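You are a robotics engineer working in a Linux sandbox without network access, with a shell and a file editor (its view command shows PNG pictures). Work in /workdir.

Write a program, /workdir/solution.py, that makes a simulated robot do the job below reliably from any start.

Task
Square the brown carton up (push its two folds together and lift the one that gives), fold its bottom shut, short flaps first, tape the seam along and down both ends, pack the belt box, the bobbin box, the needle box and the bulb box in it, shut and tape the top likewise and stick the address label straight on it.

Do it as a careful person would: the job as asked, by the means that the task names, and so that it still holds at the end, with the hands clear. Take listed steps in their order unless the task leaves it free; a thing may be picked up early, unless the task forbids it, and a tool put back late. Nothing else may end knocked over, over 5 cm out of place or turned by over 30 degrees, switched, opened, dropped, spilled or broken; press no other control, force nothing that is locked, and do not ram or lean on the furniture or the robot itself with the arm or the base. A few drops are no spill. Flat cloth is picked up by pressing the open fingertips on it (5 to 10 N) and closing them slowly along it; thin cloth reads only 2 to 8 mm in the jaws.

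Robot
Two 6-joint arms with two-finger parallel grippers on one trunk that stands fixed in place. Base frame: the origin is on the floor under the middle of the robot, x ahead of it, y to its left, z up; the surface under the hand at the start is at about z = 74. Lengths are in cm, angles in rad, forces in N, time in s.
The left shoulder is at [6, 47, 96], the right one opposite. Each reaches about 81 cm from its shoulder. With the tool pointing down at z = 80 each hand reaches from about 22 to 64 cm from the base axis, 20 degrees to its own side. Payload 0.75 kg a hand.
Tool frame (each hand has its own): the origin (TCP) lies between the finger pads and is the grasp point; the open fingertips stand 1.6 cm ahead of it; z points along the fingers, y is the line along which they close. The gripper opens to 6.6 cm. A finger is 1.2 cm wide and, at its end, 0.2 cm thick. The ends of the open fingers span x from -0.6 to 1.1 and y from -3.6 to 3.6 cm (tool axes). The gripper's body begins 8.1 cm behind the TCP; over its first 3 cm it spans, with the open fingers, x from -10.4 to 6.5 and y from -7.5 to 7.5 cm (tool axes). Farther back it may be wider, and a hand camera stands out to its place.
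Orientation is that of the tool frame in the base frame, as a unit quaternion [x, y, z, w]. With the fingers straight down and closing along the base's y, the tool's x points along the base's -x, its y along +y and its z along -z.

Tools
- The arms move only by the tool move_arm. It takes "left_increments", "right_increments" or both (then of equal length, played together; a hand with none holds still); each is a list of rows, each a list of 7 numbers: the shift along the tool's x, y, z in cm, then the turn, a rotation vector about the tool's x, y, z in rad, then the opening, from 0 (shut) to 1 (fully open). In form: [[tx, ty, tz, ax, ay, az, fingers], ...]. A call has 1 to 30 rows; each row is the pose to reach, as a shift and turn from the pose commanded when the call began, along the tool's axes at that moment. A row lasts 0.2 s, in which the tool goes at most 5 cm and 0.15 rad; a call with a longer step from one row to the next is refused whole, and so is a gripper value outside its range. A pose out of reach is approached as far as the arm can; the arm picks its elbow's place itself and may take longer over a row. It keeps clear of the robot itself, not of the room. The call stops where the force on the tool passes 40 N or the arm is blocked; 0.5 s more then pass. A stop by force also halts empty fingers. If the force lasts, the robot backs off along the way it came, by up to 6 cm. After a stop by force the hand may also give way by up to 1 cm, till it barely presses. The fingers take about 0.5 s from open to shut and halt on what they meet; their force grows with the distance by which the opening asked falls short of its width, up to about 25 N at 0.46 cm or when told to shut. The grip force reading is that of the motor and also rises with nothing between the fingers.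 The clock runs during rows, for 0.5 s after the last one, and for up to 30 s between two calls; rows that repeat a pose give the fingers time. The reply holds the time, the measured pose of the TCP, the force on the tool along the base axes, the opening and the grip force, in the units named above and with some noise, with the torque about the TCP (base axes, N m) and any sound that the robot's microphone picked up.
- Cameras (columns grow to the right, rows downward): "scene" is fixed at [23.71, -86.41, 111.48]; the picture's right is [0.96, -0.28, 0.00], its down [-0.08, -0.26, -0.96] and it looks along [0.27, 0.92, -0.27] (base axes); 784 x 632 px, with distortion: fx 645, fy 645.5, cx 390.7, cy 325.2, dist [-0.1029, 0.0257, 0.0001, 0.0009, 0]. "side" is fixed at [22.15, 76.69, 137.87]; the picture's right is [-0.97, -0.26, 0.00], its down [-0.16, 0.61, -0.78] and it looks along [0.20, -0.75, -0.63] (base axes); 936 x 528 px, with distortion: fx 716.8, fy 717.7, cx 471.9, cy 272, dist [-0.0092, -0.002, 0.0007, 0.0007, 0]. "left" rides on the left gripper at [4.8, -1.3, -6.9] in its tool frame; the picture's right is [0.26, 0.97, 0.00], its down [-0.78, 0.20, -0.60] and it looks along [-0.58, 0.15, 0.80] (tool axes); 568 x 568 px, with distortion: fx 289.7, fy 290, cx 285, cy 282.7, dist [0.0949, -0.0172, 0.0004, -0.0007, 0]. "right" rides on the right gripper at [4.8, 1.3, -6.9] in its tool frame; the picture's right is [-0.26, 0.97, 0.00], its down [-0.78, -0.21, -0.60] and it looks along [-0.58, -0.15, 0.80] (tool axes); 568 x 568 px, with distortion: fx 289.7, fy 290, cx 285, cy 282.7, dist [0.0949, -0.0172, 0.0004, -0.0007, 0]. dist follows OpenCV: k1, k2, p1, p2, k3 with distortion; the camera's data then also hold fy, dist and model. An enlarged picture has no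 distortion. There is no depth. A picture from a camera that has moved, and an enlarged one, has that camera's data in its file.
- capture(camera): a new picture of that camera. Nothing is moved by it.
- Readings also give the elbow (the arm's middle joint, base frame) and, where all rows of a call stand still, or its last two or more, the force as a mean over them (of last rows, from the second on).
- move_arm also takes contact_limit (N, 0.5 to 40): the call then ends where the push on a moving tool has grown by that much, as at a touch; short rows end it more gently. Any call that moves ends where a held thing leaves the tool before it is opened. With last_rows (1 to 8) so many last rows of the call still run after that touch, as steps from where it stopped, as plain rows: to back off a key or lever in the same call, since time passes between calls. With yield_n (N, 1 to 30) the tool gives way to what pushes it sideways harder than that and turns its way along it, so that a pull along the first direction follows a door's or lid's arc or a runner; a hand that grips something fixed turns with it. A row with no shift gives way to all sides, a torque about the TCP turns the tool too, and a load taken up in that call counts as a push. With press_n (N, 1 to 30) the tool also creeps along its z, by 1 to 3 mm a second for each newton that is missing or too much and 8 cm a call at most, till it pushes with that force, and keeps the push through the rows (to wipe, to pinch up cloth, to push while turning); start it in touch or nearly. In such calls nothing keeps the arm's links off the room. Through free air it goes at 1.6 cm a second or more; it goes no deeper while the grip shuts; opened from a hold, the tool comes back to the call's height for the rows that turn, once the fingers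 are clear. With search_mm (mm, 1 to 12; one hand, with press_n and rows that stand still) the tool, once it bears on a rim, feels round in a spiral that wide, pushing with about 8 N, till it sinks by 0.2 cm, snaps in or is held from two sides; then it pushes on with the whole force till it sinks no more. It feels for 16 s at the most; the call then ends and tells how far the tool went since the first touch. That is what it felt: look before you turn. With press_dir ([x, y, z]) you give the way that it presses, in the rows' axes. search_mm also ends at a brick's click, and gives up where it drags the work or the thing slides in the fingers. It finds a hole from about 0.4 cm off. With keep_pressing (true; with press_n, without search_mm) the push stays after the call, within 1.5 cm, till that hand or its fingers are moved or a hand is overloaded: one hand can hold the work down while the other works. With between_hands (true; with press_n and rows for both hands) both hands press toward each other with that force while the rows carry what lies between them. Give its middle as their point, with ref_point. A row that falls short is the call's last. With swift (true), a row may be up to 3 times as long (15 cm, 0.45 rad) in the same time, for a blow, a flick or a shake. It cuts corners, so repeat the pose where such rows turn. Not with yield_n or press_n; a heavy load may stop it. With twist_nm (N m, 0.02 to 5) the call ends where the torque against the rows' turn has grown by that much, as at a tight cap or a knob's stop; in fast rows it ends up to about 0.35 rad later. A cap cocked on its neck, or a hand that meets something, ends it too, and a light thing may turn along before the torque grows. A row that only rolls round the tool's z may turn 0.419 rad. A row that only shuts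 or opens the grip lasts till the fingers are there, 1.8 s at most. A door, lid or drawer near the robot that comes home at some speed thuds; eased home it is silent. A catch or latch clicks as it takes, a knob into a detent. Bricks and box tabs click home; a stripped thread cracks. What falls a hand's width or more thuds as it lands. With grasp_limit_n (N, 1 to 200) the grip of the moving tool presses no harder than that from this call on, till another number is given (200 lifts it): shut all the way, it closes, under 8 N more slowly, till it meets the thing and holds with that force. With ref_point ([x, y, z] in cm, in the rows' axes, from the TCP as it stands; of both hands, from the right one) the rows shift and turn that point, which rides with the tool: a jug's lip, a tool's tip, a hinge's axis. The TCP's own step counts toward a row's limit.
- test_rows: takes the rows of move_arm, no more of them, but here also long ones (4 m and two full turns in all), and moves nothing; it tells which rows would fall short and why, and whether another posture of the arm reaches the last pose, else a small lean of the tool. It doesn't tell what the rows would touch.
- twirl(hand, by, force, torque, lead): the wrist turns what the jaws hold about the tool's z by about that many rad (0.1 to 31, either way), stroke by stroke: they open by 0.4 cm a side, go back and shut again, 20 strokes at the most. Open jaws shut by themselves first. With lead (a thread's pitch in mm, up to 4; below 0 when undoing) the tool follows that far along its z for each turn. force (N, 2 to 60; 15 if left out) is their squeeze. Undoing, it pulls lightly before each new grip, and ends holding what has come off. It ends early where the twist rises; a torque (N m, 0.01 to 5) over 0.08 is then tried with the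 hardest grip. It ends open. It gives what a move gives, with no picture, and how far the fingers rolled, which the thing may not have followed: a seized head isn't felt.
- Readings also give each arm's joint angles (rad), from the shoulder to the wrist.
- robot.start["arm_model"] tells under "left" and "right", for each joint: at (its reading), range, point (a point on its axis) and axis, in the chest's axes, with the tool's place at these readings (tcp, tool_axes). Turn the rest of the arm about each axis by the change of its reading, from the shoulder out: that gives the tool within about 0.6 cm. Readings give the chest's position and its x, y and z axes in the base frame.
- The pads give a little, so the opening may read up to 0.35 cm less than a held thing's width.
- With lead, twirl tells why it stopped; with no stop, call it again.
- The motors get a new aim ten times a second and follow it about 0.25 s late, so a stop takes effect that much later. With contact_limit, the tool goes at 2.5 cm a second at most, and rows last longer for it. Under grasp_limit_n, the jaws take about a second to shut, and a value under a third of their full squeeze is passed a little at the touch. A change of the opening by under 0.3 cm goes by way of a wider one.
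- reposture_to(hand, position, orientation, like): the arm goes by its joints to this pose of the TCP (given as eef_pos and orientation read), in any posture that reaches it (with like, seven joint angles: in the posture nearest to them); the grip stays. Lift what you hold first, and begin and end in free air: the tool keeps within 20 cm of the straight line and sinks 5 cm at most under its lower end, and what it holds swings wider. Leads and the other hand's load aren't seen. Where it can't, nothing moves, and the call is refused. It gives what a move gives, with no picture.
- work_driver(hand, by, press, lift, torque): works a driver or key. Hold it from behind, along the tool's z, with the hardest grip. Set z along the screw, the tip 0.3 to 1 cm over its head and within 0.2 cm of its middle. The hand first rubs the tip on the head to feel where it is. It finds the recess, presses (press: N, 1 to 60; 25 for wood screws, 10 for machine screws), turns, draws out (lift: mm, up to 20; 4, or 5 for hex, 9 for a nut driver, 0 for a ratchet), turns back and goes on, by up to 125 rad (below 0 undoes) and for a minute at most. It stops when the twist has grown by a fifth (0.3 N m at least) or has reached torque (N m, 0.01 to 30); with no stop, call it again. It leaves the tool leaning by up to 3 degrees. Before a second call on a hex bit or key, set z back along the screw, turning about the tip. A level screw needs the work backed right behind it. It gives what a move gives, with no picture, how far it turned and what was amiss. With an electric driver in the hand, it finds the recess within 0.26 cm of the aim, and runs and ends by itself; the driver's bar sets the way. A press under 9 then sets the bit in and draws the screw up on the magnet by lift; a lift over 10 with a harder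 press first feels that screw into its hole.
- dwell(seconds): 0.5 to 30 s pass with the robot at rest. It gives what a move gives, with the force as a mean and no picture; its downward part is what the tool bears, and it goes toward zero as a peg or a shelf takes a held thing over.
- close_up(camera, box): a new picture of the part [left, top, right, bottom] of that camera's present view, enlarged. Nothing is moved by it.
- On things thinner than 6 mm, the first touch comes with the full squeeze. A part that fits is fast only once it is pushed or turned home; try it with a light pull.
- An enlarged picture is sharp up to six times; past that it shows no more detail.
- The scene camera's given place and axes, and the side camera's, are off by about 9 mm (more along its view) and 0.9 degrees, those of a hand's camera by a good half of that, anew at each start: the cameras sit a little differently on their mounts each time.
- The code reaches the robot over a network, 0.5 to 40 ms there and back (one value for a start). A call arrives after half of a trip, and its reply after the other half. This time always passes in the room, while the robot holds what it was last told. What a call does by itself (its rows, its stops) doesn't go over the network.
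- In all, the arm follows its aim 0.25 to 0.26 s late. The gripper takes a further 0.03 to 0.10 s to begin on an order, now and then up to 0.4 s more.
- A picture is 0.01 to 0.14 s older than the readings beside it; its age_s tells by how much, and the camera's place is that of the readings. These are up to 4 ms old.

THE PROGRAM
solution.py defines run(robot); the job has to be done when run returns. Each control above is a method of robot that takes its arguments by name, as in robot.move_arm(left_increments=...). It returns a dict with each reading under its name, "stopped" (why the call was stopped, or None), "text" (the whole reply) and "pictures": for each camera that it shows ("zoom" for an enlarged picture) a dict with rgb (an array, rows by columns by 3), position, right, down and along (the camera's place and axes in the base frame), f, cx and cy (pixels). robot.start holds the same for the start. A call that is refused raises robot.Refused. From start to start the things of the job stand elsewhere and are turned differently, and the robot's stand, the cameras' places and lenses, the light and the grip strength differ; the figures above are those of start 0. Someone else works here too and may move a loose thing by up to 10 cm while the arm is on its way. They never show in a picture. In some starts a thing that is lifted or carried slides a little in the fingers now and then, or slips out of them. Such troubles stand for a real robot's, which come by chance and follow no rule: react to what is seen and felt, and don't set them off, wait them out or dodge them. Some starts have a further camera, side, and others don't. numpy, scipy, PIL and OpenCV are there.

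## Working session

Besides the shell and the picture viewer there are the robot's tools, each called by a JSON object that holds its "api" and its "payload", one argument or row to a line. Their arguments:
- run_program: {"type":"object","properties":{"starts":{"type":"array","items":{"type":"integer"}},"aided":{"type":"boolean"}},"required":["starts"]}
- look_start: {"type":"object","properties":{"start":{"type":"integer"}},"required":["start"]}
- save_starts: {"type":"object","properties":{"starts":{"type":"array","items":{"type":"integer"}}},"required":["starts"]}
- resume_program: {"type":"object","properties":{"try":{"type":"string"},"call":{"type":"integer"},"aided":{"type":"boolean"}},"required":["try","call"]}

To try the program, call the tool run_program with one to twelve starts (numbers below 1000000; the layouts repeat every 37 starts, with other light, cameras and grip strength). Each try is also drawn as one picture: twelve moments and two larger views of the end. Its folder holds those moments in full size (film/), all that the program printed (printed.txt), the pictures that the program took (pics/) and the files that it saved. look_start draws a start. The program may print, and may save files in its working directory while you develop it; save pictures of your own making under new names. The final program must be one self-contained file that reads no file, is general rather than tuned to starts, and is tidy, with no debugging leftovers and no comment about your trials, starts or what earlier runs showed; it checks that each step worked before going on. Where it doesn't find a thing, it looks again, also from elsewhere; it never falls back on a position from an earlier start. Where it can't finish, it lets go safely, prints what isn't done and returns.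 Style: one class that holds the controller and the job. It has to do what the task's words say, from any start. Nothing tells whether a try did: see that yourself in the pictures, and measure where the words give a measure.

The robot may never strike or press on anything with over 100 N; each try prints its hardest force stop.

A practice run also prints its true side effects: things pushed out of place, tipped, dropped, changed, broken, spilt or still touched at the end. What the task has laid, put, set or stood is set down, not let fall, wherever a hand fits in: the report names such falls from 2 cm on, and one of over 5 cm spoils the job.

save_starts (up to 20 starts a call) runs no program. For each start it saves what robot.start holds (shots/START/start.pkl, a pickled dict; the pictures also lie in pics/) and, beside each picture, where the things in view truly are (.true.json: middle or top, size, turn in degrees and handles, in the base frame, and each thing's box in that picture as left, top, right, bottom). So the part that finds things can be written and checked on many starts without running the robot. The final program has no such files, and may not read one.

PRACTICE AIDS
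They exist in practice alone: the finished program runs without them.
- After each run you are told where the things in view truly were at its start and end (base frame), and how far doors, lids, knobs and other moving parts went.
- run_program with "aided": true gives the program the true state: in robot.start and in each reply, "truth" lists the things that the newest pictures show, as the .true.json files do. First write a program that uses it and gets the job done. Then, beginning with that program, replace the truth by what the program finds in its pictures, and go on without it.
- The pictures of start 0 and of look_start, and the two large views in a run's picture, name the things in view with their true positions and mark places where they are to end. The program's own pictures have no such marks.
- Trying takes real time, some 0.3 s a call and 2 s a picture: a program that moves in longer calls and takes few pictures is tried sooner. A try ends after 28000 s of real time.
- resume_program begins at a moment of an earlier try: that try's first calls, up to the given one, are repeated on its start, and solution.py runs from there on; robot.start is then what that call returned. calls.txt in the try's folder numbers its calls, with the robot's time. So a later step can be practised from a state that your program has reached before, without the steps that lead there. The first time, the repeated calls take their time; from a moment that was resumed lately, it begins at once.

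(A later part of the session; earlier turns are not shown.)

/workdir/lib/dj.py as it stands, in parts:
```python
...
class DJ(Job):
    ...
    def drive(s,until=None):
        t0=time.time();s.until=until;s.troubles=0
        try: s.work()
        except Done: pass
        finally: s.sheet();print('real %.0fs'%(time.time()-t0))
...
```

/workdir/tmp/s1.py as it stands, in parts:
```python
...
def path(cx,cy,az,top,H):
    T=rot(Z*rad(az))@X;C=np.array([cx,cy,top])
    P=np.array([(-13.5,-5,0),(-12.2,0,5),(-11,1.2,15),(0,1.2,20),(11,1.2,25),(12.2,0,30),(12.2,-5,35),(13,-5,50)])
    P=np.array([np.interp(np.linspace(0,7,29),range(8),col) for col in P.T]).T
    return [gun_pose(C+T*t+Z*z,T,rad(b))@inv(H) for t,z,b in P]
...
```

```bash
cd /workdir; cat lib/see.py
```

```text
from core import *
from scipy.ndimage import binary_fill_holes, map_coordinates

SHORT, LONG = 0, 1
OWN = {LEFT: 1, RIGHT: -1}
HALF = np.array([11.17, 7.67])
HINGE = (4.7, 5.1)
FLAP, BOARD, SLOT = 7.5, 0.35, 0.75
FLAT = 2.0
LABEL, LABEL_HEIGHT = np.array([11.4, 7.6]), 81.5
GUN_HEIGHT = 76.9
TRAY_FLOOR = 74.4
# colour, size and place on the tray
BOXES = {"belt box": ("green", (11, 5, 3), (10, 0)), "bobbin box": ("blue", (9.5, 4.5, 2.8), (1.5, -0.5)),
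         "needle box": ("red", (7, 4, 2.4), (-8.5, 4.25)), "bulb box": ("yellow", (6.8, 3.4, 3.4), (-8.5, -4.25))}
# the hue's middle and half width in degrees, and the least saturation
COLOURS = {"brown": (31, 15, 0.28), "red": (0, 16, 0.42), "green": (145, 35, 0.25), "blue": (218, 22, 0.36), "yellow": (48, 10, 0.55),
           "orange": (30, 14, 0.53)}
CUBE = np.array([(x, y, z) for x in (-1, 1) for y in (-1, 1) for z in (-1, 1)], float)
CUBE_EDGES = np.array([(i, j) for i in range(8) for j in range(i) if np.abs(CUBE[i] - CUBE[j]).sum() == 2])


def frame(xy, azimuth, z=0.0):
    return pose([xy[0], xy[1], z], rot(Z * rad(azimuth)))


def heading(T):
    return np.degrees(np.arctan2(T[1, 0], T[0, 0]))


def lean(azimuth, pitch, roll=0):
    """Tool axes that point toward an azimuth, pitch degrees below level; the housing is on top at roll 0."""
    return rot(Z * rad(azimuth)) @ rot(Y * rad(pitch + 90)) @ rot(Z * rad(roll))


def placed(T, solids):
    return {name: (T @ place, half) for name, (place, half) in solids.items()}


def corners(solids):
    return np.array([apply(T, CUBE * half) for T, half in solids.values()])


def disc(name, centre, radius, height):
    size = [2 * radius * np.cos(np.pi / 16), 2 * radius * np.sin(np.pi / 16), height]
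    return {f"{name} {k}": block(centre, size, rot(Z * np.pi * k / 8)) for k in range(8)}


def carton_parts(upper=(0, 0), lower=0, skew=90):
    """Walls and flaps as blocks, about the sleeve's middle: x runs along the long walls and z toward the upper flaps.
    upper holds the angles of the short and the long ones, or of all four; the lower ones are straight at 0 and shut at 90."""
    d, h = 7.5 * np.cos(rad(skew)), 7.5 * np.sin(rad(skew))
    ring = np.array([[11 + d, -h, 0], [11 - d, h, 0], [-11 - d, h, 0], [-11 + d, -h, 0]])
    parts = {}
    for i, (a, b) in enumerate(zip(ring, np.roll(ring, -1, 0))):
        kind, width = i % 2, np.linalg.norm(b - a)
        out = np.cross(b - a, Z) / width
        middle = (a + b + out * BOARD) / 2
        parts[f"carton wall {i}"] = block(middle, [width, BOARD, 2 * HINGE[kind]], axes(Z, out))
        for part, up, f in (("flap", Z, rad(upper[i % len(upper)])), ("foot", -Z, rad(lower))):
            along = up * np.cos(f) - out * np.sin(f)
            parts[f"carton {part} {i}"] = block(middle + up * HINGE[kind] + along * FLAP / 2, [width - SLOT, BOARD, FLAP],
                                                axes(along, out * np.cos(f) + up * np.sin(f)))
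    return parts


def lying(skew):
    """The sleeve's frame where the carton lies on a long wall, from that wall's middle with x toward the top flaps."""
    return pose([0, -7.5 * np.cos(rad(skew)), TABLE + BOARD + 7.5 * np.sin(rad(skew))], np.c_[Y, Z, X])


def lying_carton(skew=FLAT, tilt=0):
    """tilt lifts the whole carton about its left fold."""
    return placed(turn_about(lying(skew), np.array([0, 11, TABLE]), -X * rad(tilt)), carton_parts(skew=skew))


def standing_carton(skew=90, upper=(0, 0), lower=0):
    """About the sleeve's middle; below a skew of 90 the sharp corners are at +x, +y and opposite."""
    return carton_parts(upper, lower, 180 - skew)


def box_shape(name):
    size = BOXES[name][1]
    return {name: block([0, 0, TRAY_FLOOR + size[2] / 2 + 0.05], np.array(size) - 0.2)}


GUN_RED = {"gun handle": block([-9, 0, 0.15], [12.75, 1.8, 3]), **disc("gun core", [3.4, 2.65, 2.62], 3.71, 0.1)}
GUN_SOLIDS = {"gun handle": block([-9, 0, -0.5], [13, 2.4, 4.4]), **disc("gun roll", [3.4, 2.65, 0], 5.5, 5.8),
              "gun head": block([11.5, -1.4, 0], [7.5, 6.5, 5.8])}
GUN_BODY = {"gun handle": block([-9, 0, 0.05], [12.8, 1.95, 2.9]), **disc("gun roll", [3.4, 2.65, 0.15], 5.25, 4.85),
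            "gun roller": block([13.9, -3.4, 0.1], [2.2, 2.2, 4.8]), "gun tape": block([10.45, 0.65, 0.1], [10.5, 0.05, 4.8], rot(Z * rad(-62.2)))}
FEEDER = {"feeder": block([2.4, 0, 77.7], [11, 11, 7.4])}
LABEL_SHAPE = {"label": block([0, 0, LABEL_HEIGHT], [*LABEL, 0.02])}


def project(view, points, T=None):
    T = view["pose"] if T is None else T
    p = (np.asarray(points, float) - T[:3, 3]) @ T[:3, :3]
    return p[..., :2] / np.maximum(p[..., 2:], 0.5) * view["focal"] + view["centre"]


def silhouette(view, bodies, T=None):
    """The mask that convex bodies, given by their corners, cover in a view."""
    mask = np.zeros(view["rgb"].shape[:2], np.uint8)
    for body in bodies:
        outline = np.round(np.clip(project(view, body, T), -3e4, 3e4) * 16).astype(np.int32)
        cv2.fillConvexPoly(mask, cv2.convexHull(outline), 1, shift=4)
    return mask


def sample(image, uv, outside=0.0, order=1):
    return map_coordinates(image, [uv[..., 1], uv[..., 0]], order=order, cval=outside, output=np.float32)


def colour_map(view, colour):
    """How much each pixel looks like a colour, from 0 to 1."""
    if colour not in view:
        rgb = cv2.GaussianBlur(view["rgb"].astype(np.float32) / view["grey"], (0, 0), 0.8)
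        hue, saturation, value = cv2.split(cv2.cvtColor(rgb, cv2.COLOR_RGB2HSV))
        if colour == "white":
            likeness = np.clip((rgb.min(2) - 0.7) / 0.6, 0, 1)
        elif colour == "red or orange":
            likeness = np.minimum(colour_map(view, "red") + colour_map(view, "orange"), 1)
        else:
            middle, width, least = COLOURS[colour]
            likeness = (np.clip((width - np.abs((hue - middle + 180) % 360 - 180)) / 6 + 0.5, 0, 1)
                        * np.clip((saturation * value / (value + 0.04) - least) / 0.2 + 0.5, 0, 1))
        if colour != "brown":
            solid = binary_fill_holes(cv2.morphologyEx(likeness, cv2.MORPH_CLOSE, np.ones((3, 3))) > 0.7)
            likeness = np.maximum(likeness, cv2.erode(solid.astype(np.uint8), np.ones((3, 3))))
        view[colour] = (likeness * ~view["hidden"]).astype(np.float32)
    return view[colour]


def outline_matches(view, bodies, colour, reach, T=None):
    """Points on the outline of blocks, as edge and share along it, with the nearest border of the colour and its normal."""
    ends = project(view, bodies, T)[:, CUBE_EDGES].reshape(-1, 2, 2)
    lengths = np.linalg.norm(ends[:, 1] - ends[:, 0], axis=1)
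    counts = np.minimum((lengths + 3) // 7, 30).astype(int)
    edge = np.repeat(np.arange(len(ends)), counts)
    share = (np.arange(len(edge)) - np.repeat(np.cumsum(counts) - counts, counts) + 0.5) / counts[edge]
    along = (ends[:, 1] - ends[:, 0])[edge]
    uv, normal = ends[edge, 0] + along * share[:, None], along[:, ::-1] * [1, -1] / lengths[edge, None]
    mask = cv2.morphologyEx(silhouette(view, bodies, T), cv2.MORPH_CLOSE, np.ones((7, 7), np.uint8))
    side = sample(mask, uv - normal * 1.6, 1, 0) - sample(mask, uv + normal * 1.6, 1, 0)
    keep = (side != 0) & (sample(view["hidden"], uv, 1, 0) == 0)
    edge, share, uv, normal = edge[keep], share[keep], uv[keep], normal[keep] * side[keep, None]
    steps = np.arange(-reach - 2, reach + 2.1, 0.5)
    rays = uv[:, None] + normal[:, None] * steps[:, None]
    profile, blind = sample(colour_map(view, colour), rays), sample(view["hidden"], rays, 1, 0)
    fall = (profile[:, :-8] - profile[:, 8:]) * (1 - np.maximum(blind[:, :-8], blind[:, 8:]))
    best = (fall * (1 - 0.3 * np.abs(steps[4:-4]) / reach)).argmax(1)
    near = np.maximum(fall - 0.2, 0) * (np.abs(np.arange(fall.shape[1]) - best[:, None]) <= 6)
    found = fall[np.arange(len(best)), best] > 0.4
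    border = uv + normal * (near @ steps[4:-4] / (near.sum(1) + 1e-9))[:, None]
    return edge[found], share[found], border[found], normal[found], len(found)


def fit_outline(views, shape, guess, spread, colour, cameras=None, reaches=(30, 16, 8, 4)):
    """Adjusts numbers till the outline of shape(numbers) lies on the colour's border in all views.
    A view may name its own "colour" and the "part" of the blocks that has it.
    Gives the numbers and, for each view, how many outline points agree and how many were in sight."""
    x = guess = np.array(guess, float)
    cameras = cameras or (lambda x: [view["pose"] for view in views])
    for reach in reaches:
        bodies = corners(shape(x))
        matches = [outline_matches(view, bodies[:view.get("part")], view.get("colour", colour), reach, T) for view, T in zip(views, cameras(x))]

        def misses(x):
            ends = corners(shape(x))[:, CUBE_EDGES].reshape(-1, 2, 3)
            return [((project(view, ends[edge, 0] + (ends[edge, 1] - ends[edge, 0]) * share[:, None], T) - border) * normal).sum(1)
                    for view, T, (edge, share, border, normal, _) in zip(views, cameras(x), matches)]

        miss = np.concatenate(misses(x))
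        slope = np.array([(np.concatenate(misses(x + d)) - miss) / 1e-3 for d in np.diag(spread) * 1e-3]).T
        step, scale = np.zeros(len(x)), reach / 4
        for attempt in range(8):
            weight = 1 / (1 + ((miss + slope @ step) / (scale * max(4 - attempt, 1))) ** 2) / (3 * scale) ** 2
            step = -np.linalg.solve((slope.T * weight) @ slope + np.eye(len(x)), (slope.T * weight) @ miss + (x - guess) / spread)
        x = x + step * spread
    return x, np.array([((np.abs(miss) < 3.5).sum(), match[4]) for miss, match in zip(misses(x), matches)])


def likely_places(views, solids, colour, guess, leeway, count=3):
    """The places (x, y, azimuth) within a leeway of the guess where a shape covers most of the colour."""
    bodies = corners(solids)
    middles = bodies.mean(1, keepdims=True)
    points = np.concatenate([middles + (bodies - middles) * s for s in (0.45, 0.85)], 1).reshape(-1, 3)
    points = np.unique(points.round(), axis=0) if len(points) > 100 else points
    size = np.ptp(points[:, :2], axis=0).max()
    steps = np.array([size / 16 + 0.4, size / 16 + 0.4, 4 + 80 / size])
    places = np.stack(np.meshgrid(*[g + np.arange(-(r // d), r // d + 1) * d for g, r, d in zip(guess, leeway, steps)]), -1).reshape(-1, 3)
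    spots = points @ spin(2, -rad(places[:, 2])) + (places * [1, 1, 0])[:, None]
    scores = sum(sample((colour_map(view, colour) - 0.5) * ~view["hidden"], project(view, spots), 0, 0).sum(1) for view in views)
    best = []
    for place in places[np.argsort(-scores)[:400]]:
        if len(best) < count and all(np.abs((place - other) / steps).max() > 2.5 for other in best):
            best.append(place)
    return best


def locate(views, shape, colour, guess, leeway, least=0.55):
    """Where a thing stands on the table: x, y, azimuth and the further numbers that its shape takes; None if it is not seen."""
    def solids(x):
        return placed(frame(x[:2], x[2]), shape(*x[3:]))

    fits = [fit_outline(views, solids, [*place, *guess[3:]], [2, 2, 8, *leeway[3:]], colour, reaches=(40, 24, 14, 8, 5))
            for place in likely_places(views, shape(*guess[3:]), colour, guess[:3], leeway[:3])]
    x, tally = max(fits, key=lambda fit: fit[1].sum(0) @ [2, -1])
    agree, seen = tally.sum(0)
    TRACE.append((colour, x, tally))
    return x if agree > max(least * seen, 12) else None


TRACE = []


class Eyes(Arms):
    def __init__(self, robot):
        super().__init__(robot)
        self.grey, self.places = {}, {}
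        self.scene_error = np.eye(4)

    def develop(self, camera, picture):
        """A picture without distortion, with its camera's pose and the parts that the robot hides."""
        focal, centre = np.array([picture["f"], picture.get("fy", picture["f"])]), np.array([picture["cx"], picture["cy"]])
        lens = np.array([[focal[0], 0, centre[0]], [0, focal[1], centre[1]], [0, 0, 1]]), np.array(picture.get("dist", np.zeros(5)), float)
        view = {"camera": camera, "rgb": cv2.undistort(picture["rgb"], *lens), "focal": focal, "centre": centre}
        hidden = (cv2.undistort(np.full(picture["rgb"].shape[:2], 255, np.uint8), *lens) < 255).astype(np.uint8)
        if camera in HANDS:
            view["joints"] = self.joints(camera) - self.offset[camera]
            view["pose"] = self.at(camera) @ self.mount[camera]
            points = hand_spheres(self.gap(camera) / FULL_GAP)[:40, :3]
            fingers = points[0::4].tolist() + points[1::4].tolist(), points[2::4].tolist() + points[3::4].tolist()
            hidden |= cv2.dilate(silhouette(view, fingers, self.mount[camera]), cv2.getStructuringElement(cv2.MORPH_ELLIPSE, (31, 31)))
        else:
            view["pose"] = self.scene_error @ camera_pose(picture)
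        for h in set(HANDS) - {camera}:
            hand, (elbow, wrist) = self.body(h, self.joints(h))[0][0], self.chain(h, self.joints(h))[:2]
            limbs = [np.r_[a + CUBE * 3.2, b + CUBE * 3.2] for a, b in ((self.shoulder[h], elbow), (elbow, wrist), (wrist, hand[98]))]
            limbs += [np.concatenate([part + d for d in CUBE * 0.5]) for part in (hand[:40], hand[40:80], hand[80:98])]
            hidden |= silhouette(view, [limb for limb in limbs if apply(inv(view["pose"]), limb)[:, 2].min() > 1])
        view["hidden"] = cv2.dilate(hidden, np.ones((5, 5), np.uint8)) > 0
        if camera not in self.grey:
            spots = project(view, np.array(grid(np.arange(29, 62, 1.5), np.arange(-50, 45, 1.5), (TABLE,)))[:, :3]).round().astype(int)
            spots = spots[sample(view["hidden"], spots, 1, 0) == 0]
            seen = view["rgb"][spots[:, 1], spots[:, 0]].astype(np.float32)
            seen = seen[(np.ptp(seen, axis=1) < 0.24 * seen.max(1)) & (seen.max(1) > 70)]
            if len(seen) > 40:
                self.grey[camera] = np.median(seen, 0)
        view["grey"] = self.grey.get(camera, np.full(3, 150, np.float32))
        return view

    def look(self, camera):
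        return self.develop(camera, self.call("capture", camera=camera)["pictures"][camera])

    def vantages(self, h, target, distance, count=1500, pitch=35):
        """Free postures from which a hand's camera sees a point from about that far, beside its fingers."""
        pitch, azimuth, roll, tilt, reach = self.rng.uniform([pitch, 0, 0, 14, 0.85], [90, 360, 360, 24, 1.2], (count, 5)).T
        R = spin(2, rad(azimuth)) @ spin(1, rad(pitch + 90)) @ spin(2, rad(roll))
        eyes = np.tile(np.eye(4), (count, 1, 1))
        eyes[:, :3, 3], eyes[:, :3, :3] = target - R[:, :, 2] * (reach * distance)[:, None], R @ spin(0, -rad(tilt))
        Q = self.ik(h, eyes @ inv(self.mount[h]))
        Q = Q[self.leeway(h, Q) > 0.15]
        return Q[self.clearance(h, Q, opening=1) > 3] if len(Q) else Q

    def look_from(self, h, target, distance=28, besides=(), facing=Z):
        """A picture of a point from the nearest vantage that faces it well and is not close to one of the earlier views."""
        Q = self.vantages(h, np.asarray(target, float), distance, 4000, 10 + 25 * facing[2])
        if not len(Q):
            return self.look("scene")
        p, R = self.chain(h, Q)[2:]
        eyes = p + R @ self.mount[h][:3, 3]
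        crowding = sum(np.maximum(15 - np.linalg.norm(eyes - view["pose"][:3, 3], axis=1), 0) for view in besides)
        slant = np.maximum(0.6 - (eyes - target) @ facing / np.linalg.norm(eyes - target, axis=1), 0)
        self.travel(h, Q[np.argmin(np.abs(Q - self.aim[h]).sum(1) + crowding + 40 * slant)], opening=1)
        return self.look(h)

    def find(self, name, h, shape, colour, guess, leeway, views, least=0.55):
        """Locates a thing in the given views; where that fails, the hand looks for it from elsewhere."""
        views = list(views)
        for attempt in range(4):
            x = locate(views[-3:] if attempt else views, shape, colour, guess, leeway, least)
            if x is not None:
                self.places[name] = x
                return x
            leeway = [max(leeway[0], 12), max(leeway[1], 12), max(leeway[2], 30), *leeway[3:]]
            views += [self.look("scene"), self.look_from(h, [*guess[:2], TABLE + 4], 34, views)]
        raise Stuck(f"the {name} was not found")

    def park(self, h):
        self.travel(h, tip([33, 36 * OWN[h], 103], lean(-25 * OWN[h], 70)), opening=1)

    def calibration_views(self, h, target, count=10):
        Q = self.vantages(h, target, 33, 4000)
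        chosen, weights = [self.aim[h]], np.array([2, 2, 2, 1, 1, 0.6])
        for k in range(count):
            chosen.append(Q[np.argmax(np.min([np.linalg.norm((Q - q) * weights, axis=1) for q in chosen], 0))])
        views, chosen = [], chosen[1:]
        while chosen:
            self.travel(h, chosen.pop(int(np.argmin([np.abs(q - self.aim[h]).sum() for q in chosen]))))
            views.append(self.look(h))
        self.park(h)
        return views

    def calibrate(self):
        """Finds the joints' and the cameras' errors from many views of the flat carton, and gives those views."""
        scene = self.look("scene")
        rough = likely_places([scene], lying_carton(), "brown", (45, 0, 0), (14, 22, 25))[0]
        target = apply(frame(rough[:2], rough[2]), [0, -7.5, TABLE + 1])
        self.solids["unseen"] = block([52, 0, TABLE], [56, 150, 18])
        self.solids["card"] = block([rough[0] + 32, rough[1] + 5, TABLE], [32, 56, 56])
        for h in HANDS:
            self.park(h)
        for attempt in range(3):
            before = self.look("scene")
            views = [view for h in HANDS for view in self.calibration_views(h, target)] + [self.look("scene")]

            def mounts(x):
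                return {camera: T @ pose(e[:3], rot(e[3:])) for (camera, T), e in zip(given.items(), x[3:21].reshape(3, 6))}

            def cameras(x):
                mount, offset = mounts(x), dict(zip(HANDS, x[21:].reshape(2, 6)))
                return [self.fk(h, view["joints"] + offset[h]) @ mount[h] if h in HANDS else mount[h] for view in views for h in [view["camera"]]]

            given = {LEFT: self.mount[LEFT], RIGHT: self.mount[RIGHT], "scene": scene["pose"]}
            rough = likely_places(views, lying_carton(), "brown", rough, (13, 13, 15))[0]
            spread = np.r_[3, 3, 5, np.tile(np.r_[0.35, 0.35, 0.6, rad([0.5] * 3)], 2), 0.7, 0.7, 1.2, rad([0.9] * 3),
                           np.tile(rad([1.2, 1, 1, 2, 3, 3]), 2)]
            x, tally = fit_outline(views, lambda x: placed(frame(x[:2], x[2]), lying_carton()), np.r_[rough, np.zeros(30)], spread,
                                   "brown", cameras, (45, 30, 30, 16, 8, 4, 4))
            TRACE.append(("calibration", x, tally))
            if np.mean(tally[:, 0] > 0.6 * tally[:, 1]) > 0.85:
                break
        else:
            raise Stuck("the flat carton could not be measured")
        for view, T in zip(views, cameras(x)):
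            view["pose"] = T
        self.mount, self.offset = mounts(x), dict(zip(HANDS, x[21:].reshape(2, 6)))
        self.scene_error = self.mount.pop("scene") @ inv(given["scene"])
        for h in HANDS:
            self.aim[h] = self.aim[h] + self.offset[h]
        self.places["carton"] = np.r_[x[:3], FLAT]
        return views

    def forget(self, prefix):
        self.solids = {name: solid for name, solid in self.solids.items() if not name.startswith(prefix)}

    def note(self, prefix, T, solids):
        self.forget(prefix)
        self.solids.update(placed(T, solids))

    def find_box(self, name, views, guess, leeway):
        x = self.find(name, LEFT, lambda: box_shape(name), BOXES[name][0], guess, leeway, views)
        self.note(name, frame(x[:2], x[2]), box_shape(name))
        return frame(x[:2], x[2], TRAY_FLOOR + BOXES[name][1][2] / 2)

    def find_gun(self, views, guess, leeway):
        x = self.find("tape gun", RIGHT, lambda: placed(pose(Z * GUN_HEIGHT), GUN_RED), "red", guess, leeway, views)
        G = frame(x[:2], x[2], GUN_HEIGHT)
        self.note("gun", G, GUN_SOLIDS)
        return G

    def find_label(self, views, guess, leeway):
        x = self.find("address label", RIGHT, lambda: LABEL_SHAPE, "white", guess, leeway, views)
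        self.note("feeder", frame(x[:2], x[2]), {**FEEDER, "feeder's label": LABEL_SHAPE["label"]})
        return frame(x[:2], x[2], LABEL_HEIGHT)

    def table_edge(self, views, x, y):
        """How far ahead the light table top begins, before the flat carton at x, y."""
        xs = np.arange(x - 14, 17, -0.5)
        spots = np.array(grid(xs, y + np.arange(-30, 20, 2), (TABLE,)))[:, :3]
        light = [np.where(sample(view["hidden"], uv, 1, 0) == 0, sample(view["rgb"][..., 1], uv, 0, 0) / view["grey"][1], np.nan).reshape(len(xs), -1)
                 for view in views for uv in [project(view, spots)]]
        return np.max(xs[np.nanmedian(np.concatenate(light, 1), 1) < 0.6], initial=17)

    def survey(self):
        """Finds everything on the table and notes it as solids."""
        views = self.calibrate()
        x, y, azimuth = self.places["carton"][:3]
        self.solids["card"] = block([x + 42, y + 6, TABLE], [32, 44, 56])
        self.edge = self.table_edge(views, x, y)

        def sights(h, target):
            nearest = sorted((view for view in views if not sample(view["hidden"], project(view, [target]), 1, 0)[0]),
                             key=lambda view: np.linalg.norm(view["pose"][:3, 3] - target))
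            return nearest[:3] + [self.look_from(h, target, 34), views[-1]]

        seen = sights(LEFT, np.array([x - 1, y + 27, TABLE + 3]))
        boxes = np.array([self.find_box(name, seen, (x - 1, y + 27, 0), (22, 16, 90))[:2, 3] for name in BOXES]) @ [1, 1j]
        places = np.array([place for _, _, place in BOXES.values()]) @ [1, 1j]
        trays = [(boxes[i] - places[i] * turn / abs(turn), turn / abs(turn))
                 for i in range(4) for j in range(i) for turn in [(boxes[i] - boxes[j]) / (places[i] - places[j])]]
        centre, turn = min(trays, key=lambda tray: np.abs(tray[0] + tray[1] * places - boxes).sum())
        self.solids["tray"] = block([centre.real, centre.imag, TABLE], [30.5, 20.5, 2.6], rot(Z * np.angle(turn)))
        self.park(LEFT)
        self.find_gun(sights(RIGHT, np.array([x - 2, y - 42, TABLE + 3])), (x - 2, y - 44, 0), (14, 16, 40))
        self.find_label(sights(RIGHT, np.array([x + 21, y - 27, LABEL_HEIGHT])), (x + 21, y - 27, 0), (12, 14, 35))
        self.forget("unseen")
        self.note("carton", frame((x, y), azimuth), lying_carton())
```

```bash
cd /workdir; cat lib/dj.py; cat dryall.sh; cat dry.py; cat lib/vis.py
```

```text
import pickle,os,glob,json,time,traceback,sys
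from job import *
import see
np.set_printoptions(precision=1,suppress=True,linewidth=200)
INDEX='/workdir/runs/states.txt'
def draw(v,solids=None,colour=None):
    im=np.ascontiguousarray(v['rgb'][...,::-1]);im[v['hidden']]=im[v['hidden']]*.7
    if colour: im[cv2.Canny((colour_map(v,colour)>.5).astype(np.uint8)*255,50,100)>0]=(255,0,0)
    if solids: im[cv2.Canny(silhouette(v,corners(solids))*255,50,100)>0]=(0,255,0)
    return im
class Shell:
    def __init__(s,start): s.start=start
class DJ(Job):
    shoot=();loud=True;dry=False;edge=28
    def __init__(s,robot):
        if 'arm_model' in robot.start and robot.start.get('t',0)<1e-6:
            super().__init__(robot);s.n=0
        else:
            key=np.r_[robot.start['t']/20,robot.start['left_eef_pos'],robot.start['right_eef_pos']]
            rows=[json.loads(l) for l in open(INDEX)]
            row=min(rows[::-1],key=lambda r:np.abs(np.array(r[1])-key).sum());print('resume',row[0],np.abs(np.array(row[1])-key).sum().round(2))
            s.__dict__.update(pickle.load(open(row[0],'rb')));s.robot=robot;s.last=robot.start;s.limits[5]=-3.034,3.034
        s.shots=[];s.truth={t['name']:t for t in robot.start.get('truth',[])};s.heard=[]
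    heard=[]
    def save(s,name):
        d=lambda:{k:v for k,v in s.__dict__.items() if k not in('robot','shots','last','truth','shoot','loud','until','guns','watch','patience')}
        if s.dry: pickle.dump(d(),open(f'/workdir/tmp/dry/{s.tag}_last.pkl','wb'))
        else:
            if s.lastcall!='move_arm': s.call('dwell',seconds=.5)
            path=os.path.abspath(f's{s.n}.pkl');pickle.dump(d(),open(path,'wb'))
            key=np.r_[s.last['t']/20,s.last['left_eef_pos'],s.last['right_eef_pos']]
            open(INDEX,'a').write(json.dumps([path,key.tolist(),s.n])+'\n');print(f'== {s.done} {name} #{s.n}')
        if s.until and s.until in name: raise Done()
    def call(s,name,**kw):
        s.n+=1;s.lastcall=name;r=super().call(name,**kw)
        if r.get('pictures'):
            for t in r.get('truth',[]):s.truth[t['name']]=t
        if name=='move_arm':
            extra=[l for l in r['text'].split('\n') if not l.startswith(('left_','right_','chest','t:','stops so far')) and 'joints allow' not in l]
            if extra: print('   !',s.n,str(extra)[:150])
        return r
    def say(s,*w): print('  ',*[round(float(x),2) if isinstance(x,float) else x for x in w])
    def force(s,h): return np.array(s.last[h+'_contact_force'])
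    def mark(s,tag,hands=HANDS):
        if len(s.load[RIGHT]) and getattr(s,'guns',0): s.gun_truth(tag)
        elif s.loud: print(tag,'#%d'%s.n,*[f"{h[0]}: tip {s.tip_at(h)} err {s.at(h)[:3,3]-s.goal(h)[:3,3]} F {s.force(h).round(0)} g {s.gap(h)}" for h in hands])
        if s.shoot=='all' or tag in s.shoot: s.snap(tag)
    def boxes(s,tag):
        if not getattr(s,'watch',0) or s.dry: return
        s.truth={};s.look(LEFT);c=s.truth.get('brown carton inside')
        print(tag,s.n,'tip',s.tip_at(LEFT),c and c['top'][:2],*[f"{n[:3]}{t['centre']}t{t['tilt']}" for n in BOXES for t in [s.truth.get(n)] if t and t['centre'][1]<12])
    def gun_truth(s,tag):
        K=s.carton();v=s.look(RIGHT);vl=s.look(LEFT) if s.gap(LEFT)>4 else None;g=s.truth.get('red tape gun');T=s.at(RIGHT)
        est=apply(inv(K)@T@s.held,ROLLER)-Z*TOP
        if not g: print(tag,'roller est',est);return
        def G(x): return T@s.held@pose(x[:3],rot(x[3:]))
        def r(x): return np.r_[apply(G(x),[0,1.5,0])-g['centre'],apply(G(x),[-9.5,0,0])-g['handles'][0],(np.degrees(np.arccos(G(x)[2,2]))-g['tilt'])*.2,(np.abs(G(x)[2,:3])@[15.35,6.25,2.9]*2-np.diff(g['foot_top_z']))*.5,(inv(T)@G(x))[[0,2],1]*4]
        Gt=G(least_squares(r,np.zeros(6)).x);c=s.truth.get('brown carton inside');Kt=K
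        if c: Kt=frame(c['top'][:2],heading(K)+(c['yaw']-heading(K)+90)%180-90,s.level)
        s.true_held=inv(T)@K@inv(Kt)@Gt
        GUNS.append((tag,v,T,Gt,K,Kt,vl));pickle.dump(GUNS,open('guns.pkl','wb'))
        A=inv(Kt)@Gt;print(f'{tag:8s} #{s.n} roller est',est,'true',apply(A,ROLLER)-Z*TOP,'axis',np.degrees(A[[0,2],2]),'b %.0f'%np.degrees(np.arctan2(-A[0,0],-A[2,0])),'K',(inv(K)@Kt)[:2,3],'%.0f'%heading(inv(K)@Kt),'g',s.gap(RIGHT))
    def snap(s,tag,centre=None,size=24):
        if centre is None:
            centre=np.mean([T[:3,3] for n,(T,_) in s.solids.items() if n.startswith('carton')] or [np.r_[s.places['carton'][:2],82]],0)
        v=s.scene_view;uv=project(v,centre);r=size*v['focal'][0]/np.linalg.norm(v['pose'][:3,3]-centre)
        uv=np.clip(uv,[r,r*.85],[783-r,631-r*.85])
        s.truth={};im=s.call('close_up',camera='scene',box=[int(uv[0]-r),int(uv[1]-r*.85),int(uv[0]+r),int(uv[1]+r*.85)])['pictures']['zoom']['rgb']
        s.add(im[...,::-1],tag);s.show(tag)
    def sketch(s,v,solids,colour):
        if not s.dry: s.add(draw(v,solids,colour),'fit')
    def add(s,im,tag):
        im=np.ascontiguousarray(im);cv2.putText(im,f'{tag} #{s.n}',(8,34),0,im.shape[1]/600,(0,255,255),2);s.shots.append(im);cv2.imwrite(f'snap_{len(s.shots):02d}.jpg',im)
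    def develop(s,camera,picture):
        v=super().develop(camera,picture)
        if camera=='scene' and v['rgb'].shape[:2]==(632,784): s.scene_view={k:v[k] for k in('pose','focal','centre')}
        s.views=getattr(s,'views',[])[-0:0];VIEWS.append(v)
        return v
    def show(s,tag=''):
        o=[]
        for n,t in sorted(s.truth.items()):
            if 'now' in t:
                if abs(t['now'])>1.5 and n not in('brown carton back wall','brown carton left wall'): o.append(''.join(w[0] for w in n.split()[2:])+':%.0f'%t['now'])
            elif n=='brown carton':o.append(f"{t.get('centre')}y{t.get('yaw')}t{t.get('tilt')}")
        if o:print('   T',tag,' '.join(o))
    def sheet(s,cols=4,w=400):
        ims=[cv2.resize(i,(w,int(i.shape[0]*w/i.shape[1])),interpolation=cv2.INTER_AREA) for i in s.shots]
        if not ims:return
        H=max(i.shape[0] for i in ims);cols=min(cols,len(ims));M=np.zeros((H*((len(ims)+cols-1)//cols),cols*w,3),np.uint8)
        for k,i in enumerate(ims):M[k//cols*H:k//cols*H+i.shape[0],k%cols*w:k%cols*w+w]=i
        cv2.imwrite('sheet.jpg',M);cv2.imwrite('/workdir/tmp/m.png',M)
    def trouble(s,what):
        print('   at',s.n,[f'{x.name}:{x.lineno}' for x in traceback.extract_tb(sys.exc_info()[2])][1:])
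        if s.dry: raise Done()
        if hasattr(s,'scene_view'): s.snap('trouble');pickle.dump(VIEWS[-8:],open(f'trouble_{s.n}.pkl','wb'))
        s.troubles=getattr(s,'troubles',0)+1
        if s.troubles>s.patience: raise Done()
    patience=5;until=None
    def drive(s,until=None):
        t0=time.time();s.until=until;s.troubles=0
        try: s.work()
        except Done: pass
        finally: s.sheet();print('real %.0fs'%(time.time()-t0))
class Done(Exception): pass
VIEWS=[];GUNS=[]

class Dry(DJ):
    """offline: perfect tracking, things are where they are expected"""
    dry=True;loud=False
        s.__dict__.update(pickle.load(open(path,'rb')));s.shots=[];s.truth={};s.worst={};s.limits[5]=-3.034,3.034;s.last={};s.robot=Shell(0);s.robot.Refused=KeyboardInterrupt;s.done=s.done or 1;s.call('dwell');s.tag=os.path.basename(path)[:2]
    def call(s,name,**kw):
        s.n+=1;s.last=dict(s.last,t=0,stopped=None,text='');s.heard=['rip']*5+['snap']
        for h in HANDS:
            q=np.zeros(7);q[JOINTS]=s.aim[h]-s.offset[h];s.last[h+'_joint angles']=q;T=s.fk(h,q[JOINTS]);s.last[h+'_eef_pos']=T[:3,3];s.last[h+'_orientation']=Rotation.from_matrix(T[:3,:3]).as_quat()
            s.last[h+'_finger_gap']=s.opening[h]*6.6
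        return s.last
    def look(s,camera,*a): return {'rgb':np.zeros((2,2,3)),'camera':camera,'pose':s.at(camera)@s.mount[camera] if camera in HANDS else s.scene_view['pose']}
    def find(s,name,h,shape,colour,guess,leeway,views,least=0):
        s.places[name]=np.array(guess,float);return s.places[name]
    def mark(s,tag,hands=HANDS):
        g={h[0]+':'+k:round(float(v[0]),1) for h in HANDS for k,v in s.gaps(h,s.aim[h],('carton','table')).items() if v[0]<.3}
        if g and 'grip' not in tag and tag!='bent': print('   tight',tag,g)
    def sheet(s): pass
    def sight_gun(s): pass
    def sight_label(s): T=s.at(RIGHT)@s.held;s.look_from(LEFT,T[:3,3],26,facing=T[:3,2])
    def check_tape(s): s.park(LEFT)
    def lift(s,*a,**k): pass
    def has_gun(s): return s.gun_out
    def gap(s,h): return 6.6
    def fold(s,*a): super().fold(*a);return True
    def add(s,*a): pass
    def tips_apart(s): return 38.0 if s.tip_at(RIGHT)[2]<78 else 35.0
    def say(s,*w):
        if s.loud: print('  ',*[round(x,1) if isinstance(x,float) else x for x in w])
    def why(s,h,way,ignore=('arm',),**o):
        Q=s.ik(h,np.array(way));lee=s.leeway(h,Q)
        if lee.min()<=0:
            i=int(lee.argmin());return f'reach[{i}] q={np.round(Q[i],2).tolist()}'
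        j=np.abs(np.diff(Q,axis=0)).max() if len(Q)>1 else 0
        g={k:(float(v.min()),int(v.argmin())) for k,v in s.gaps(h,Q,ignore,**o).items()}
        return f'lee {8*lee.min():.1f} q5min {Q[:,4].min():.2f} jump {j:.1f} '+' '.join(f'{k}[{i}]:{v:.1f}' for k,(v,i) in sorted(g.items(),key=lambda e:e[1][0])[:2])
#!/bin/bash
cd /workdir; export OMP_NUM_THREADS=1 OPENBLAS_NUM_THREADS=1
L=${@:-$(ls tmp/surveys | sed 's/.pkl//')}
mkdir -p tmp/dry; echo $L | tr ' ' '\n' | xargs -P2 -I{} sh -c 'python dry.py tmp/surveys/{}.pkl > tmp/dry/{}.txt 2>&1'
for i in $L; do echo "$i $(grep -E 'Could not|   at |Error|tight|real' tmp/dry/$i.txt | tr -s ' ' | tr '\n' '|' | cut -c1-260)"; done
import sys; sys.path.insert(0,'/workdir/lib')
from dj import *
import job
job.locate=lambda views,shape,colour,guess,leeway,least=0: np.array(guess,float)+np.eye(len(guess))[-2]*9
paths=sys.argv[1:] or sorted(glob.glob('/workdir/tmp/surveys/*.pkl'))
for p in paths:
    print('##',p.split('/')[-1],end=' ');c=Dry(p);c.loud=len(paths)<8;c.drive(os.environ.get('UNTIL'))
import numpy as np, cv2
from base import *
def cam_pose(c): 
    return pose(c['position'],Ro.from_matrix(np.array([c['right'],c['down'],c['along']]).T).as_matrix())
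def proj(c,P,T=None):
    if T is None:T=cam_pose(c)
    X=(np.atleast_2d(P)-T[:3,3])@T[:3,:3]
    x=X[:,0]/X[:,2];y=X[:,1]/X[:,2];k=c.get('dist',np.zeros(5));r2=x*x+y*y
    s=1+k[0]*r2+k[1]*r2*r2
    xd=x*s+2*k[2]*x*y+k[3]*(r2+2*x*x);yd=y*s+k[2]*(r2+2*y*y)+2*k[3]*x*y
    return np.c_[c['f']*xd+c['cx'],c.get('fy',c['f'])*yd+c['cy']]
def norm_pts(c,uv):
    Km=np.array([[c['f'],0,c['cx']],[0,c.get('fy',c['f']),c['cy']],[0,0,1.]])
    return cv2.undistortPointsIter(np.asarray(uv,float).reshape(-1,1,2),Km,np.asarray(c.get('dist',np.zeros(5)),float),None,None,(3,30,1e-9)).reshape(-1,2)
def rays(c,uv,T=None):
    if T is None:T=cam_pose(c)
    n=norm_pts(c,uv);d=np.c_[n,np.ones(len(n))]@T[:3,:3].T
    return d/np.linalg.norm(d,axis=1)[:,None]
def on_plane(c,uv,z,T=None):
    if T is None:T=cam_pose(c)
    d=rays(c,uv,T);return T[:3,3]+d*((z-T[2,3])/d[:,2])[:,None]
def top_view(c,z,x0,x1,y0,y1,s,T=None):
    X,Y=np.meshgrid(np.arange(x1,x0,-1/s),np.arange(y1,y0,-1/s),indexing='ij')
    P=np.c_[X.ravel(),Y.ravel(),np.full(X.size,z)]
    u=proj(c,P,T).astype(np.float32).reshape(*X.shape,2)
    return cv2.remap(c['rgb'],u[...,0],u[...,1],cv2.INTER_LINEAR)
```

```bash
cd /workdir; cat > solution.py <<'E'
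import sys; sys.path.insert(0,'/workdir/lib')
from dj import *
def run(robot):
    c=DJ(robot);c.guns=0;c.watch=0;c.loud=False;c.shoot=();c.patience=4
    c.drive()
E
```

```text
(no output)
```

{"api": "run_program", "payload": {
  "starts": [1,2]
}}

```text
start 1: the program ran to its end; ended at 1007 s after 558 calls; force stops 0; side effects: none; picture: runs/091_start1/film.png
truly, at the start (base frame, cm): brown carton middle [43.5, -1.1, 74.2], turned -92.0 degrees; belt box middle [50.6, 22.9, 75.9], turned -88.0 degrees; brown carton inside top [39.1, -0.9, 81.8], turned -92.0 degrees; bobbin box middle [42.1, 22.4, 75.8], turned -93.0 degrees; needle box middle [32.2, 27.2, 75.6], turned -2.0 degrees; bulb box middle [32.1, 18.7, 76.1], turned 3.0 degrees; address label middle [68.3, -31.3, 81.5], turned -83.0 degrees; brown carton back bottom flap middle [34.0, -15.6, 75.1], turned to 0.0 degrees (shut 90.0, open 0.0); brown carton back wall middle [42.9, -16.0, 75.1], turned to 178.0 degrees (shut 90.0, open 0.0); brown carton front bottom flap middle [34.6, -0.7, 74.2], turned to 0.0 degrees (shut 90.0, open 0.0); brown carton left bottom flap middle [35.2, 2.8, 74.8], turned to 0.0 degrees (shut 90.0, open 0.0); brown carton left wall middle [43.7, 2.5, 74.8], turned to 2.0 degrees (shut 90.0, open 0.0); brown carton back top flap middle [51.8, -16.4, 75.1], turned to 0.0 degrees (shut 90.0, open 0.0); brown carton front top flap middle [52.4, -1.4, 74.2], turned to 0.0 degrees (shut 90.0, open 0.0); brown carton left top flap middle [52.2, 2.1, 74.8], turned to 0.0 degrees (shut 90.0, open 0.0); order tray middle [40.6, 22.9, 74.6], turned -90.0 degrees
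truly, at the end (base frame, cm): brown carton middle [35.5, -14.8, 79.2], turned 146.0 degrees; belt box middle [41.6, -10.1, 76.1], turned -118.0 degrees; brown carton inside top [39.8, -8.5, 74.8], turned 146.0 degrees; bobbin box middle [35.6, -7.0, 76.1], turned 56.0 degrees; needle box middle [39.3, -7.8, 78.7], turned -123.0 degrees; bulb box middle [39.1, -7.7, 81.6], turned -123.0 degrees; address label middle [37.9, -11.3, 84.5], turned -123.0 degrees; red tape gun middle [43.0, -46.6, 76.9], turned 4.0 degrees; brown carton front top flap middle [37.6, -11.7, 84.3], turned to 90.5 degrees (shut 90.0, open 0.0); order tray middle [40.6, 22.9, 74.6], turned -90.0 degrees; brown carton left top flap middle [45.8, -12.5, 83.6], turned to 95.5 degrees (shut 90.0, open 0.0); brown carton left wall middle [49.0, -14.6, 79.2], turned to 89.3 degrees (shut 90.0, open 0.0); brown carton right top flap middle [33.6, -4.3, 83.7], turned to 93.9 degrees (shut 90.0, open 0.0); brown carton back top flap middle [41.8, -5.1, 84.3], turned to 90.5 degrees (shut 90.0, open 0.0); brown carton front bottom flap middle [37.6, -11.7, 74.2], turned to 90.0 degrees (shut 90.0, open 0.0); brown carton left bottom flap middle [45.8, -12.5, 74.5], turned to 89.7 degrees (shut 90.0, open 0.0)
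truly, parts that move: brown carton back bottom flap turns from 90 (shut) to 0 (open) degrees: 0 at the start, -2.3 to 90.7 on the way, 90 at the end; brown carton back wall turns from 90 (shut) to 0 (open) degrees: 178 at the start, 45 to 178 on the way, 90.7 at the end; brown carton front bottom flap turns from 90 (shut) to 0 (open) degrees: 0 at the start, -1.5 to 90.8 on the way, 90 at the end; brown carton left bottom flap turns from 90 (shut) to 0 (open) degrees: 0 at the start, -1.5 to 155.2 on the way, 89.7 at the end; brown carton left wall turns from 90 (shut) to 0 (open) degrees: 2 at the start, 2 to 135 on the way, 89.3 at the end; brown carton back top flap turns from 90 (shut) to 0 (open) degrees: 0 at the start, -67.6 to 90.7 on the way, 90.5 at the end; brown carton front top flap turns from 90 (shut) to 0 (open) degrees: 0 at the start, -71.3 to 90.6 on the way, 90.5 at the end; brown carton left top flap turns from 90 (shut) to 0 (open) degrees: 0 at the start, -1.1 to 157 on the way, 95.5 at the end
 0.5 -1.5] [[115, 135], [13, 16]]
   ! 229 ['heard: rip']
   gun [ 0.6 -0.  -0.1  0.1 -0.7 -2.1] [[116, 141], [0, 0]]
   ! 236 ['heard: rip, rip, rip']
   ! 240 ['heard: rip, rip, rip']
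   ! 241 ['heard: rip, rip']
   ! 247 ['heard: rip']
   ! 249 ['heard: snap']
== 11 tape the bottom #250
== 12 put the tape gun back #259
   standing [ 39.1  -8.9 142.4  89.6  90.   92.7  90.   90. ]
== 13 check the bottom's tape #270
   pack at [36. -2.] -175.0 1.0
   standing [ 39.   -8.8 143.   90.5  90.   90.   90.   90. ]
   standing [  36.3   -2.1 -174.5   90.8   -0.9    0.     1.9   -1.2]
== 14 turn the carton over #287
   standing [  36.2   -2.5 -173.8   90.7   -0.6    4.1    0.6   -3.8]
   standing [  35.7   -2.1 -174.2   91.5    0.5  -29.3   -0.6  -36.7]
== 15 spread its flaps #303
   belt box room 0.38 [48.5 19.4 88.7]
== 16 pack the belt box #328
   bobbin box room 0.8 [42.1 22.7 85.7]
== 17 pack the bobbin box #349
   needle box room 0.8 [32.2 27.4 -2.2]
== 18 pack the needle box #377
   bulb box room 0.8 [32.1 18.9  2.6]
== 19 pack the bulb box #405
   work at [38.5 -9. ] 145.0 1.3
   standing [  36.6   -2.4 -174.1   90.5   -0.2  -42.2    3.6  -35.3]
   standing [ 39.6  -8.8 145.8  90.9   0.6 -39.2   2.9 -35.2]
== 20 move the carton to shut its top #422
   standing [ 39.5  -8.7 145.7  92.3  -1.3 -36.3  -0.7 -36.3]
   fold short by 0.2
== 21 fold the short top flaps #432
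   standing [ 39.6  -8.5 146.   90.7  90.  -34.1  90.  -37. ]
   fold short by 0.49
== 22 fold the long top flaps #444
== 23 take the tape gun #453
   standing [ 39.8  -8.3 146.   91.4  90.   54.7  90.   53.7]
   held at 0.38
== 24 hold the top shut #460
   gun [ 0.4 -0.  -0.4  0.7 -1.8 -0.7] [[114, 133], [15, 18]]
   ! 468 ['heard: rip, snap, rip']
   gun [ 0.3  0.   0.1 -0.1 -1.4 -1.5] [[97, 126], [0, 0]]
   ! 475 ['heard: rip, rip, rip']
   ! 479 ['heard: rip, rip, rip']
   ! 480 ['heard: rip, rip']
   ! 486 ['heard: rip, rip, snap, rip']
   ! 488 ['heard: snap']
== 25 tape the top #489
== 26 put the tape gun back #499
   standing [ 39.8  -8.5 144.9  91.1  90.   89.3  90.   89.3]
== 27 check the top's tape #510
   label [ 68.5 -31.2   6.7] [1. 0. 0.]
== 28 take the address label #525
   label in hand [-0.3  0.2  0.2 13.1] [[64 64]]
   standing [ 39.6  -8.3 146.6  91.2  90.   88.7  90.2  88.8]
== 29 lay it on the carton #542
   standing [ 39.5  -8.4 146.1  90.4  90.   89.6  90.2  88.9]
   label off by [-0.1  0.1] 0.83
== 30 press it on #558
The carton is packed, taped and labelled.
real 909s

start 2: the program ran to its end; ended at 688 s after 349 calls; force stops 0; side effects: none; picture: runs/091_start2/film.png
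truly, at the start (base frame, cm): brown carton middle [45.4, -12.1, 74.2], turned -90.0 degrees; belt box middle [51.7, 20.0, 75.9], turned -77.0 degrees; brown carton inside top [40.9, -12.1, 81.8], turned -90.0 degrees; bobbin box middle [43.5, 18.0, 75.8], turned -82.0 degrees; needle box middle [32.8, 20.8, 75.6], turned 9.0 degrees; bulb box middle [34.3, 12.4, 76.1], turned 14.0 degrees; address label middle [67.3, -37.2, 81.5], turned -77.0 degrees; order tray middle [41.9, 18.2, 74.6], turned -79.0 degrees; brown carton front bottom flap middle [36.5, -12.1, 74.2], turned to 0.0 degrees (shut 90.0, open 0.0); brown carton left bottom flap middle [36.9, -8.6, 74.8], turned to 0.0 degrees (shut 90.0, open 0.0); brown carton back bottom flap middle [36.4, -27.1, 75.1], turned to 0.0 degrees (shut 90.0, open 0.0); brown carton right bottom flap middle [36.7, -30.6, 74.4], turned to -0.0 degrees (shut 90.0, open 0.0); brown carton left wall middle [45.4, -8.6, 74.8], turned to 2.0 degrees (shut 90.0, open 0.0); brown carton back wall middle [45.3, -27.1, 75.1], turned to 178.0 degrees (shut 90.0, open 0.0); brown carton right wall middle [45.2, -30.7, 74.4], turned to 2.0 degrees (shut 90.0, open 0.0); brown carton left top flap middle [53.9, -8.7, 74.8], turned to 0.0 degrees (shut 90.0, open 0.0)
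truly, at the end (base frame, cm): brown carton middle [38.7, -14.8, 85.4], turned 77.0 degrees; belt box middle [51.6, 20.4, 75.9], turned -78.0 degrees; brown carton inside top [36.0, -6.3, 85.3], turned 77.0 degrees; bobbin box middle [43.4, 18.2, 75.8], turned -83.0 degrees; needle box middle [32.8, 21.1, 75.6], turned 8.0 degrees; bulb box middle [34.3, 12.7, 76.1], turned 13.0 degrees; address label middle [67.3, -37.2, 81.5], turned -77.0 degrees; brown carton front top flap middle [47.4, -16.7, 85.4], turned to -0.3 degrees (shut 90.0, open 0.0); brown carton right wall middle [40.4, -7.2, 96.5], turned to 89.8 degrees (shut 90.0, open 0.0); brown carton right bottom flap middle [36.1, -6.3, 92.7], turned to 94.5 degrees (shut 90.0, open 0.0); brown carton front bottom flap middle [34.6, -9.9, 85.4], turned to 90.6 degrees (shut 90.0, open 0.0); brown carton right top flap middle [48.7, -9.1, 96.5], turned to 0.5 degrees (shut 90.0, open 0.0); order tray middle [41.9, 18.5, 74.6], turned -80.0 degrees; red tape gun middle [49.2, -52.2, 76.9], turned 2.0 degrees; brown carton back bottom flap middle [36.3, -2.4, 85.4], turned to 90.6 degrees (shut 90.0, open 0.0); brown carton left bottom flap middle [36.1, -6.3, 78.0], turned to 94.7 degrees (shut 90.0, open 0.0)
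truly, parts that move: brown carton front bottom flap turns from 90 (shut) to 0 (open) degrees: 0 at the start, -1.5 to 90.8 on the way, 90.6 at the end; brown carton left bottom flap turns from 90 (shut) to 0 (open) degrees: 0 at the start, -2.1 to 155.6 on the way, 94.7 at the end; brown carton back bottom flap turns from 90 (shut) to 0 (open) degrees: 0 at the start, -8 to 90.8 on the way, 90.6 at the end; brown carton right bottom flap turns from 90 (shut) to 0 (open) degrees: -0 at the start, -1.8 to 156.1 on the way, 94.5 at the end; brown carton left wall turns from 90 (shut) to 0 (open) degrees: 2 at the start, 2 to 135 on the way, 89.8 at the end; brown carton back wall turns from 90 (shut) to 0 (open) degrees: 178 at the start, 45 to 178 on the way, 90.2 at the end; brown carton right wall turns from 90 (shut) to 0 (open) degrees: 2 at the start, 2 to 135 on the way, 89.8 at the end; brown carton left top flap turns from 90 (shut) to 0 (open) degrees: 0 at the start, -0.1 to 2.5 on the way, 1.1 at the end
he carton.
   at 113 ['stand_up:427', 'lift:184']
   stand at [ 39.  -18.4] 90.0 right 0.9
Could not stand it up: the jaws missed the carton.
   at 135 ['stand_up:427', 'lift:184']
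   stand at [ 39.  -20.3] 90.0 right 0.78
   ! 159 ["right hand out of reach, approached as far as the arm can: row 1 (row 1: the arm can't take that pose from this posture; short by 0.0 cm and 0.052 r
   standing [ 37.9 -21.6  87.7  45.7  -0.5  -0.3   0.   -3.2]
== 4 stand it up #164
   bend at [38. -6.] 70.0 1.2
   standing [ 38.  -21.6  87.9  47.   -1.1  -1.8  -0.6  -0.3]
   tips apart 10.76 11.57
   standing [38.4 -5.2 70.6 89.2 -4.  -2.9 -1.   3.2]
== 5 square it #183
   work at [38.5 -9. ] 145.0 1.3
   standing [38.3 -5.3 70.5 91.5  3.9  7.7 -0.5  2.1]
   standing [ 38.4  -7.9 122.5  90.4  -4.9   0.2   2.9  -9.3]
   standing [ 38.4  -8.  122.7  90.4  -2.3  -1.8   0.9  -8.2]
   standing [ 38.3  -9.2 144.9  90.6  -3.8   0.    3.3  -4.5]
== 6 move the carton to shut its bottom #216
   standing [ 38.3  -9.1 145.2  90.8  -2.5   0.    0.1  -7.6]
   fold short by 0.27
== 7 fold the short bottom flaps #227
   standing [ 38.6  -8.7 145.2  87.7  90.    2.1  90.   -0.8]
   fold short by 0.6
== 8 fold the long bottom flaps #239
== 9 take the tape gun #249
   standing [ 39.   -8.  141.   91.   90.   53.7  89.9  52.3]
   held at 0.59
== 10 hold the bottom shut #253
   gun [ 0.1  0.  -0.7 -0.1  1.2 -1.4] [[163, 191], [12, 14]]
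   ! 261 ['heard: rip']
   gun [ 0.4  0.  -0.6  1.3 -0.2 -1.2] [[306, 348], [5, 11]]
   ! 267 ['heard: rip, rip, rip']
   ! 271 ['heard: rip']
   ! 272 ['heard: rip, rip, rip']
   ! 278 ['heard: rip']
   ! 280 ['heard: snap']
== 11 tape the bottom #281
== 12 put the tape gun back #292
   standing [ 39.1  -7.5 141.5  90.8  90.   87.1  90.   88.7]
== 13 check the bottom's tape #303
   pack at [34. -6.] -175.0 1.0
   standing [ 38.9  -8.2 142.8  91.   90.   88.2  90.   87.6]
Could not turn the carton over: no free way for the right hand.
   at 320 ['turn_over:766', 'find_standing:383', 'find:288', 'look_from:276', 'travel:415', 'plan:327', 'plan:327', 'plan:328']
   pack at [34. -6.] -175.0 1.0
   standing [ 43.1  -5.9 148.9  89.7   0.    0.   -1.2  -3.6]
   standing [ 49.5   2.4 147.9  90.4   4.3  -0.6  -0.9   0.8]
Could not turn the carton over: the hands have no room to work.
   at 341 ['turn_over:755', 'line_up:215']
   pack at [34. -6.] -175.0 1.0
Could not turn the carton over: the hands have no room to work.
   at 348 ['turn_over:755', 'line_up:215']
real 629s
```

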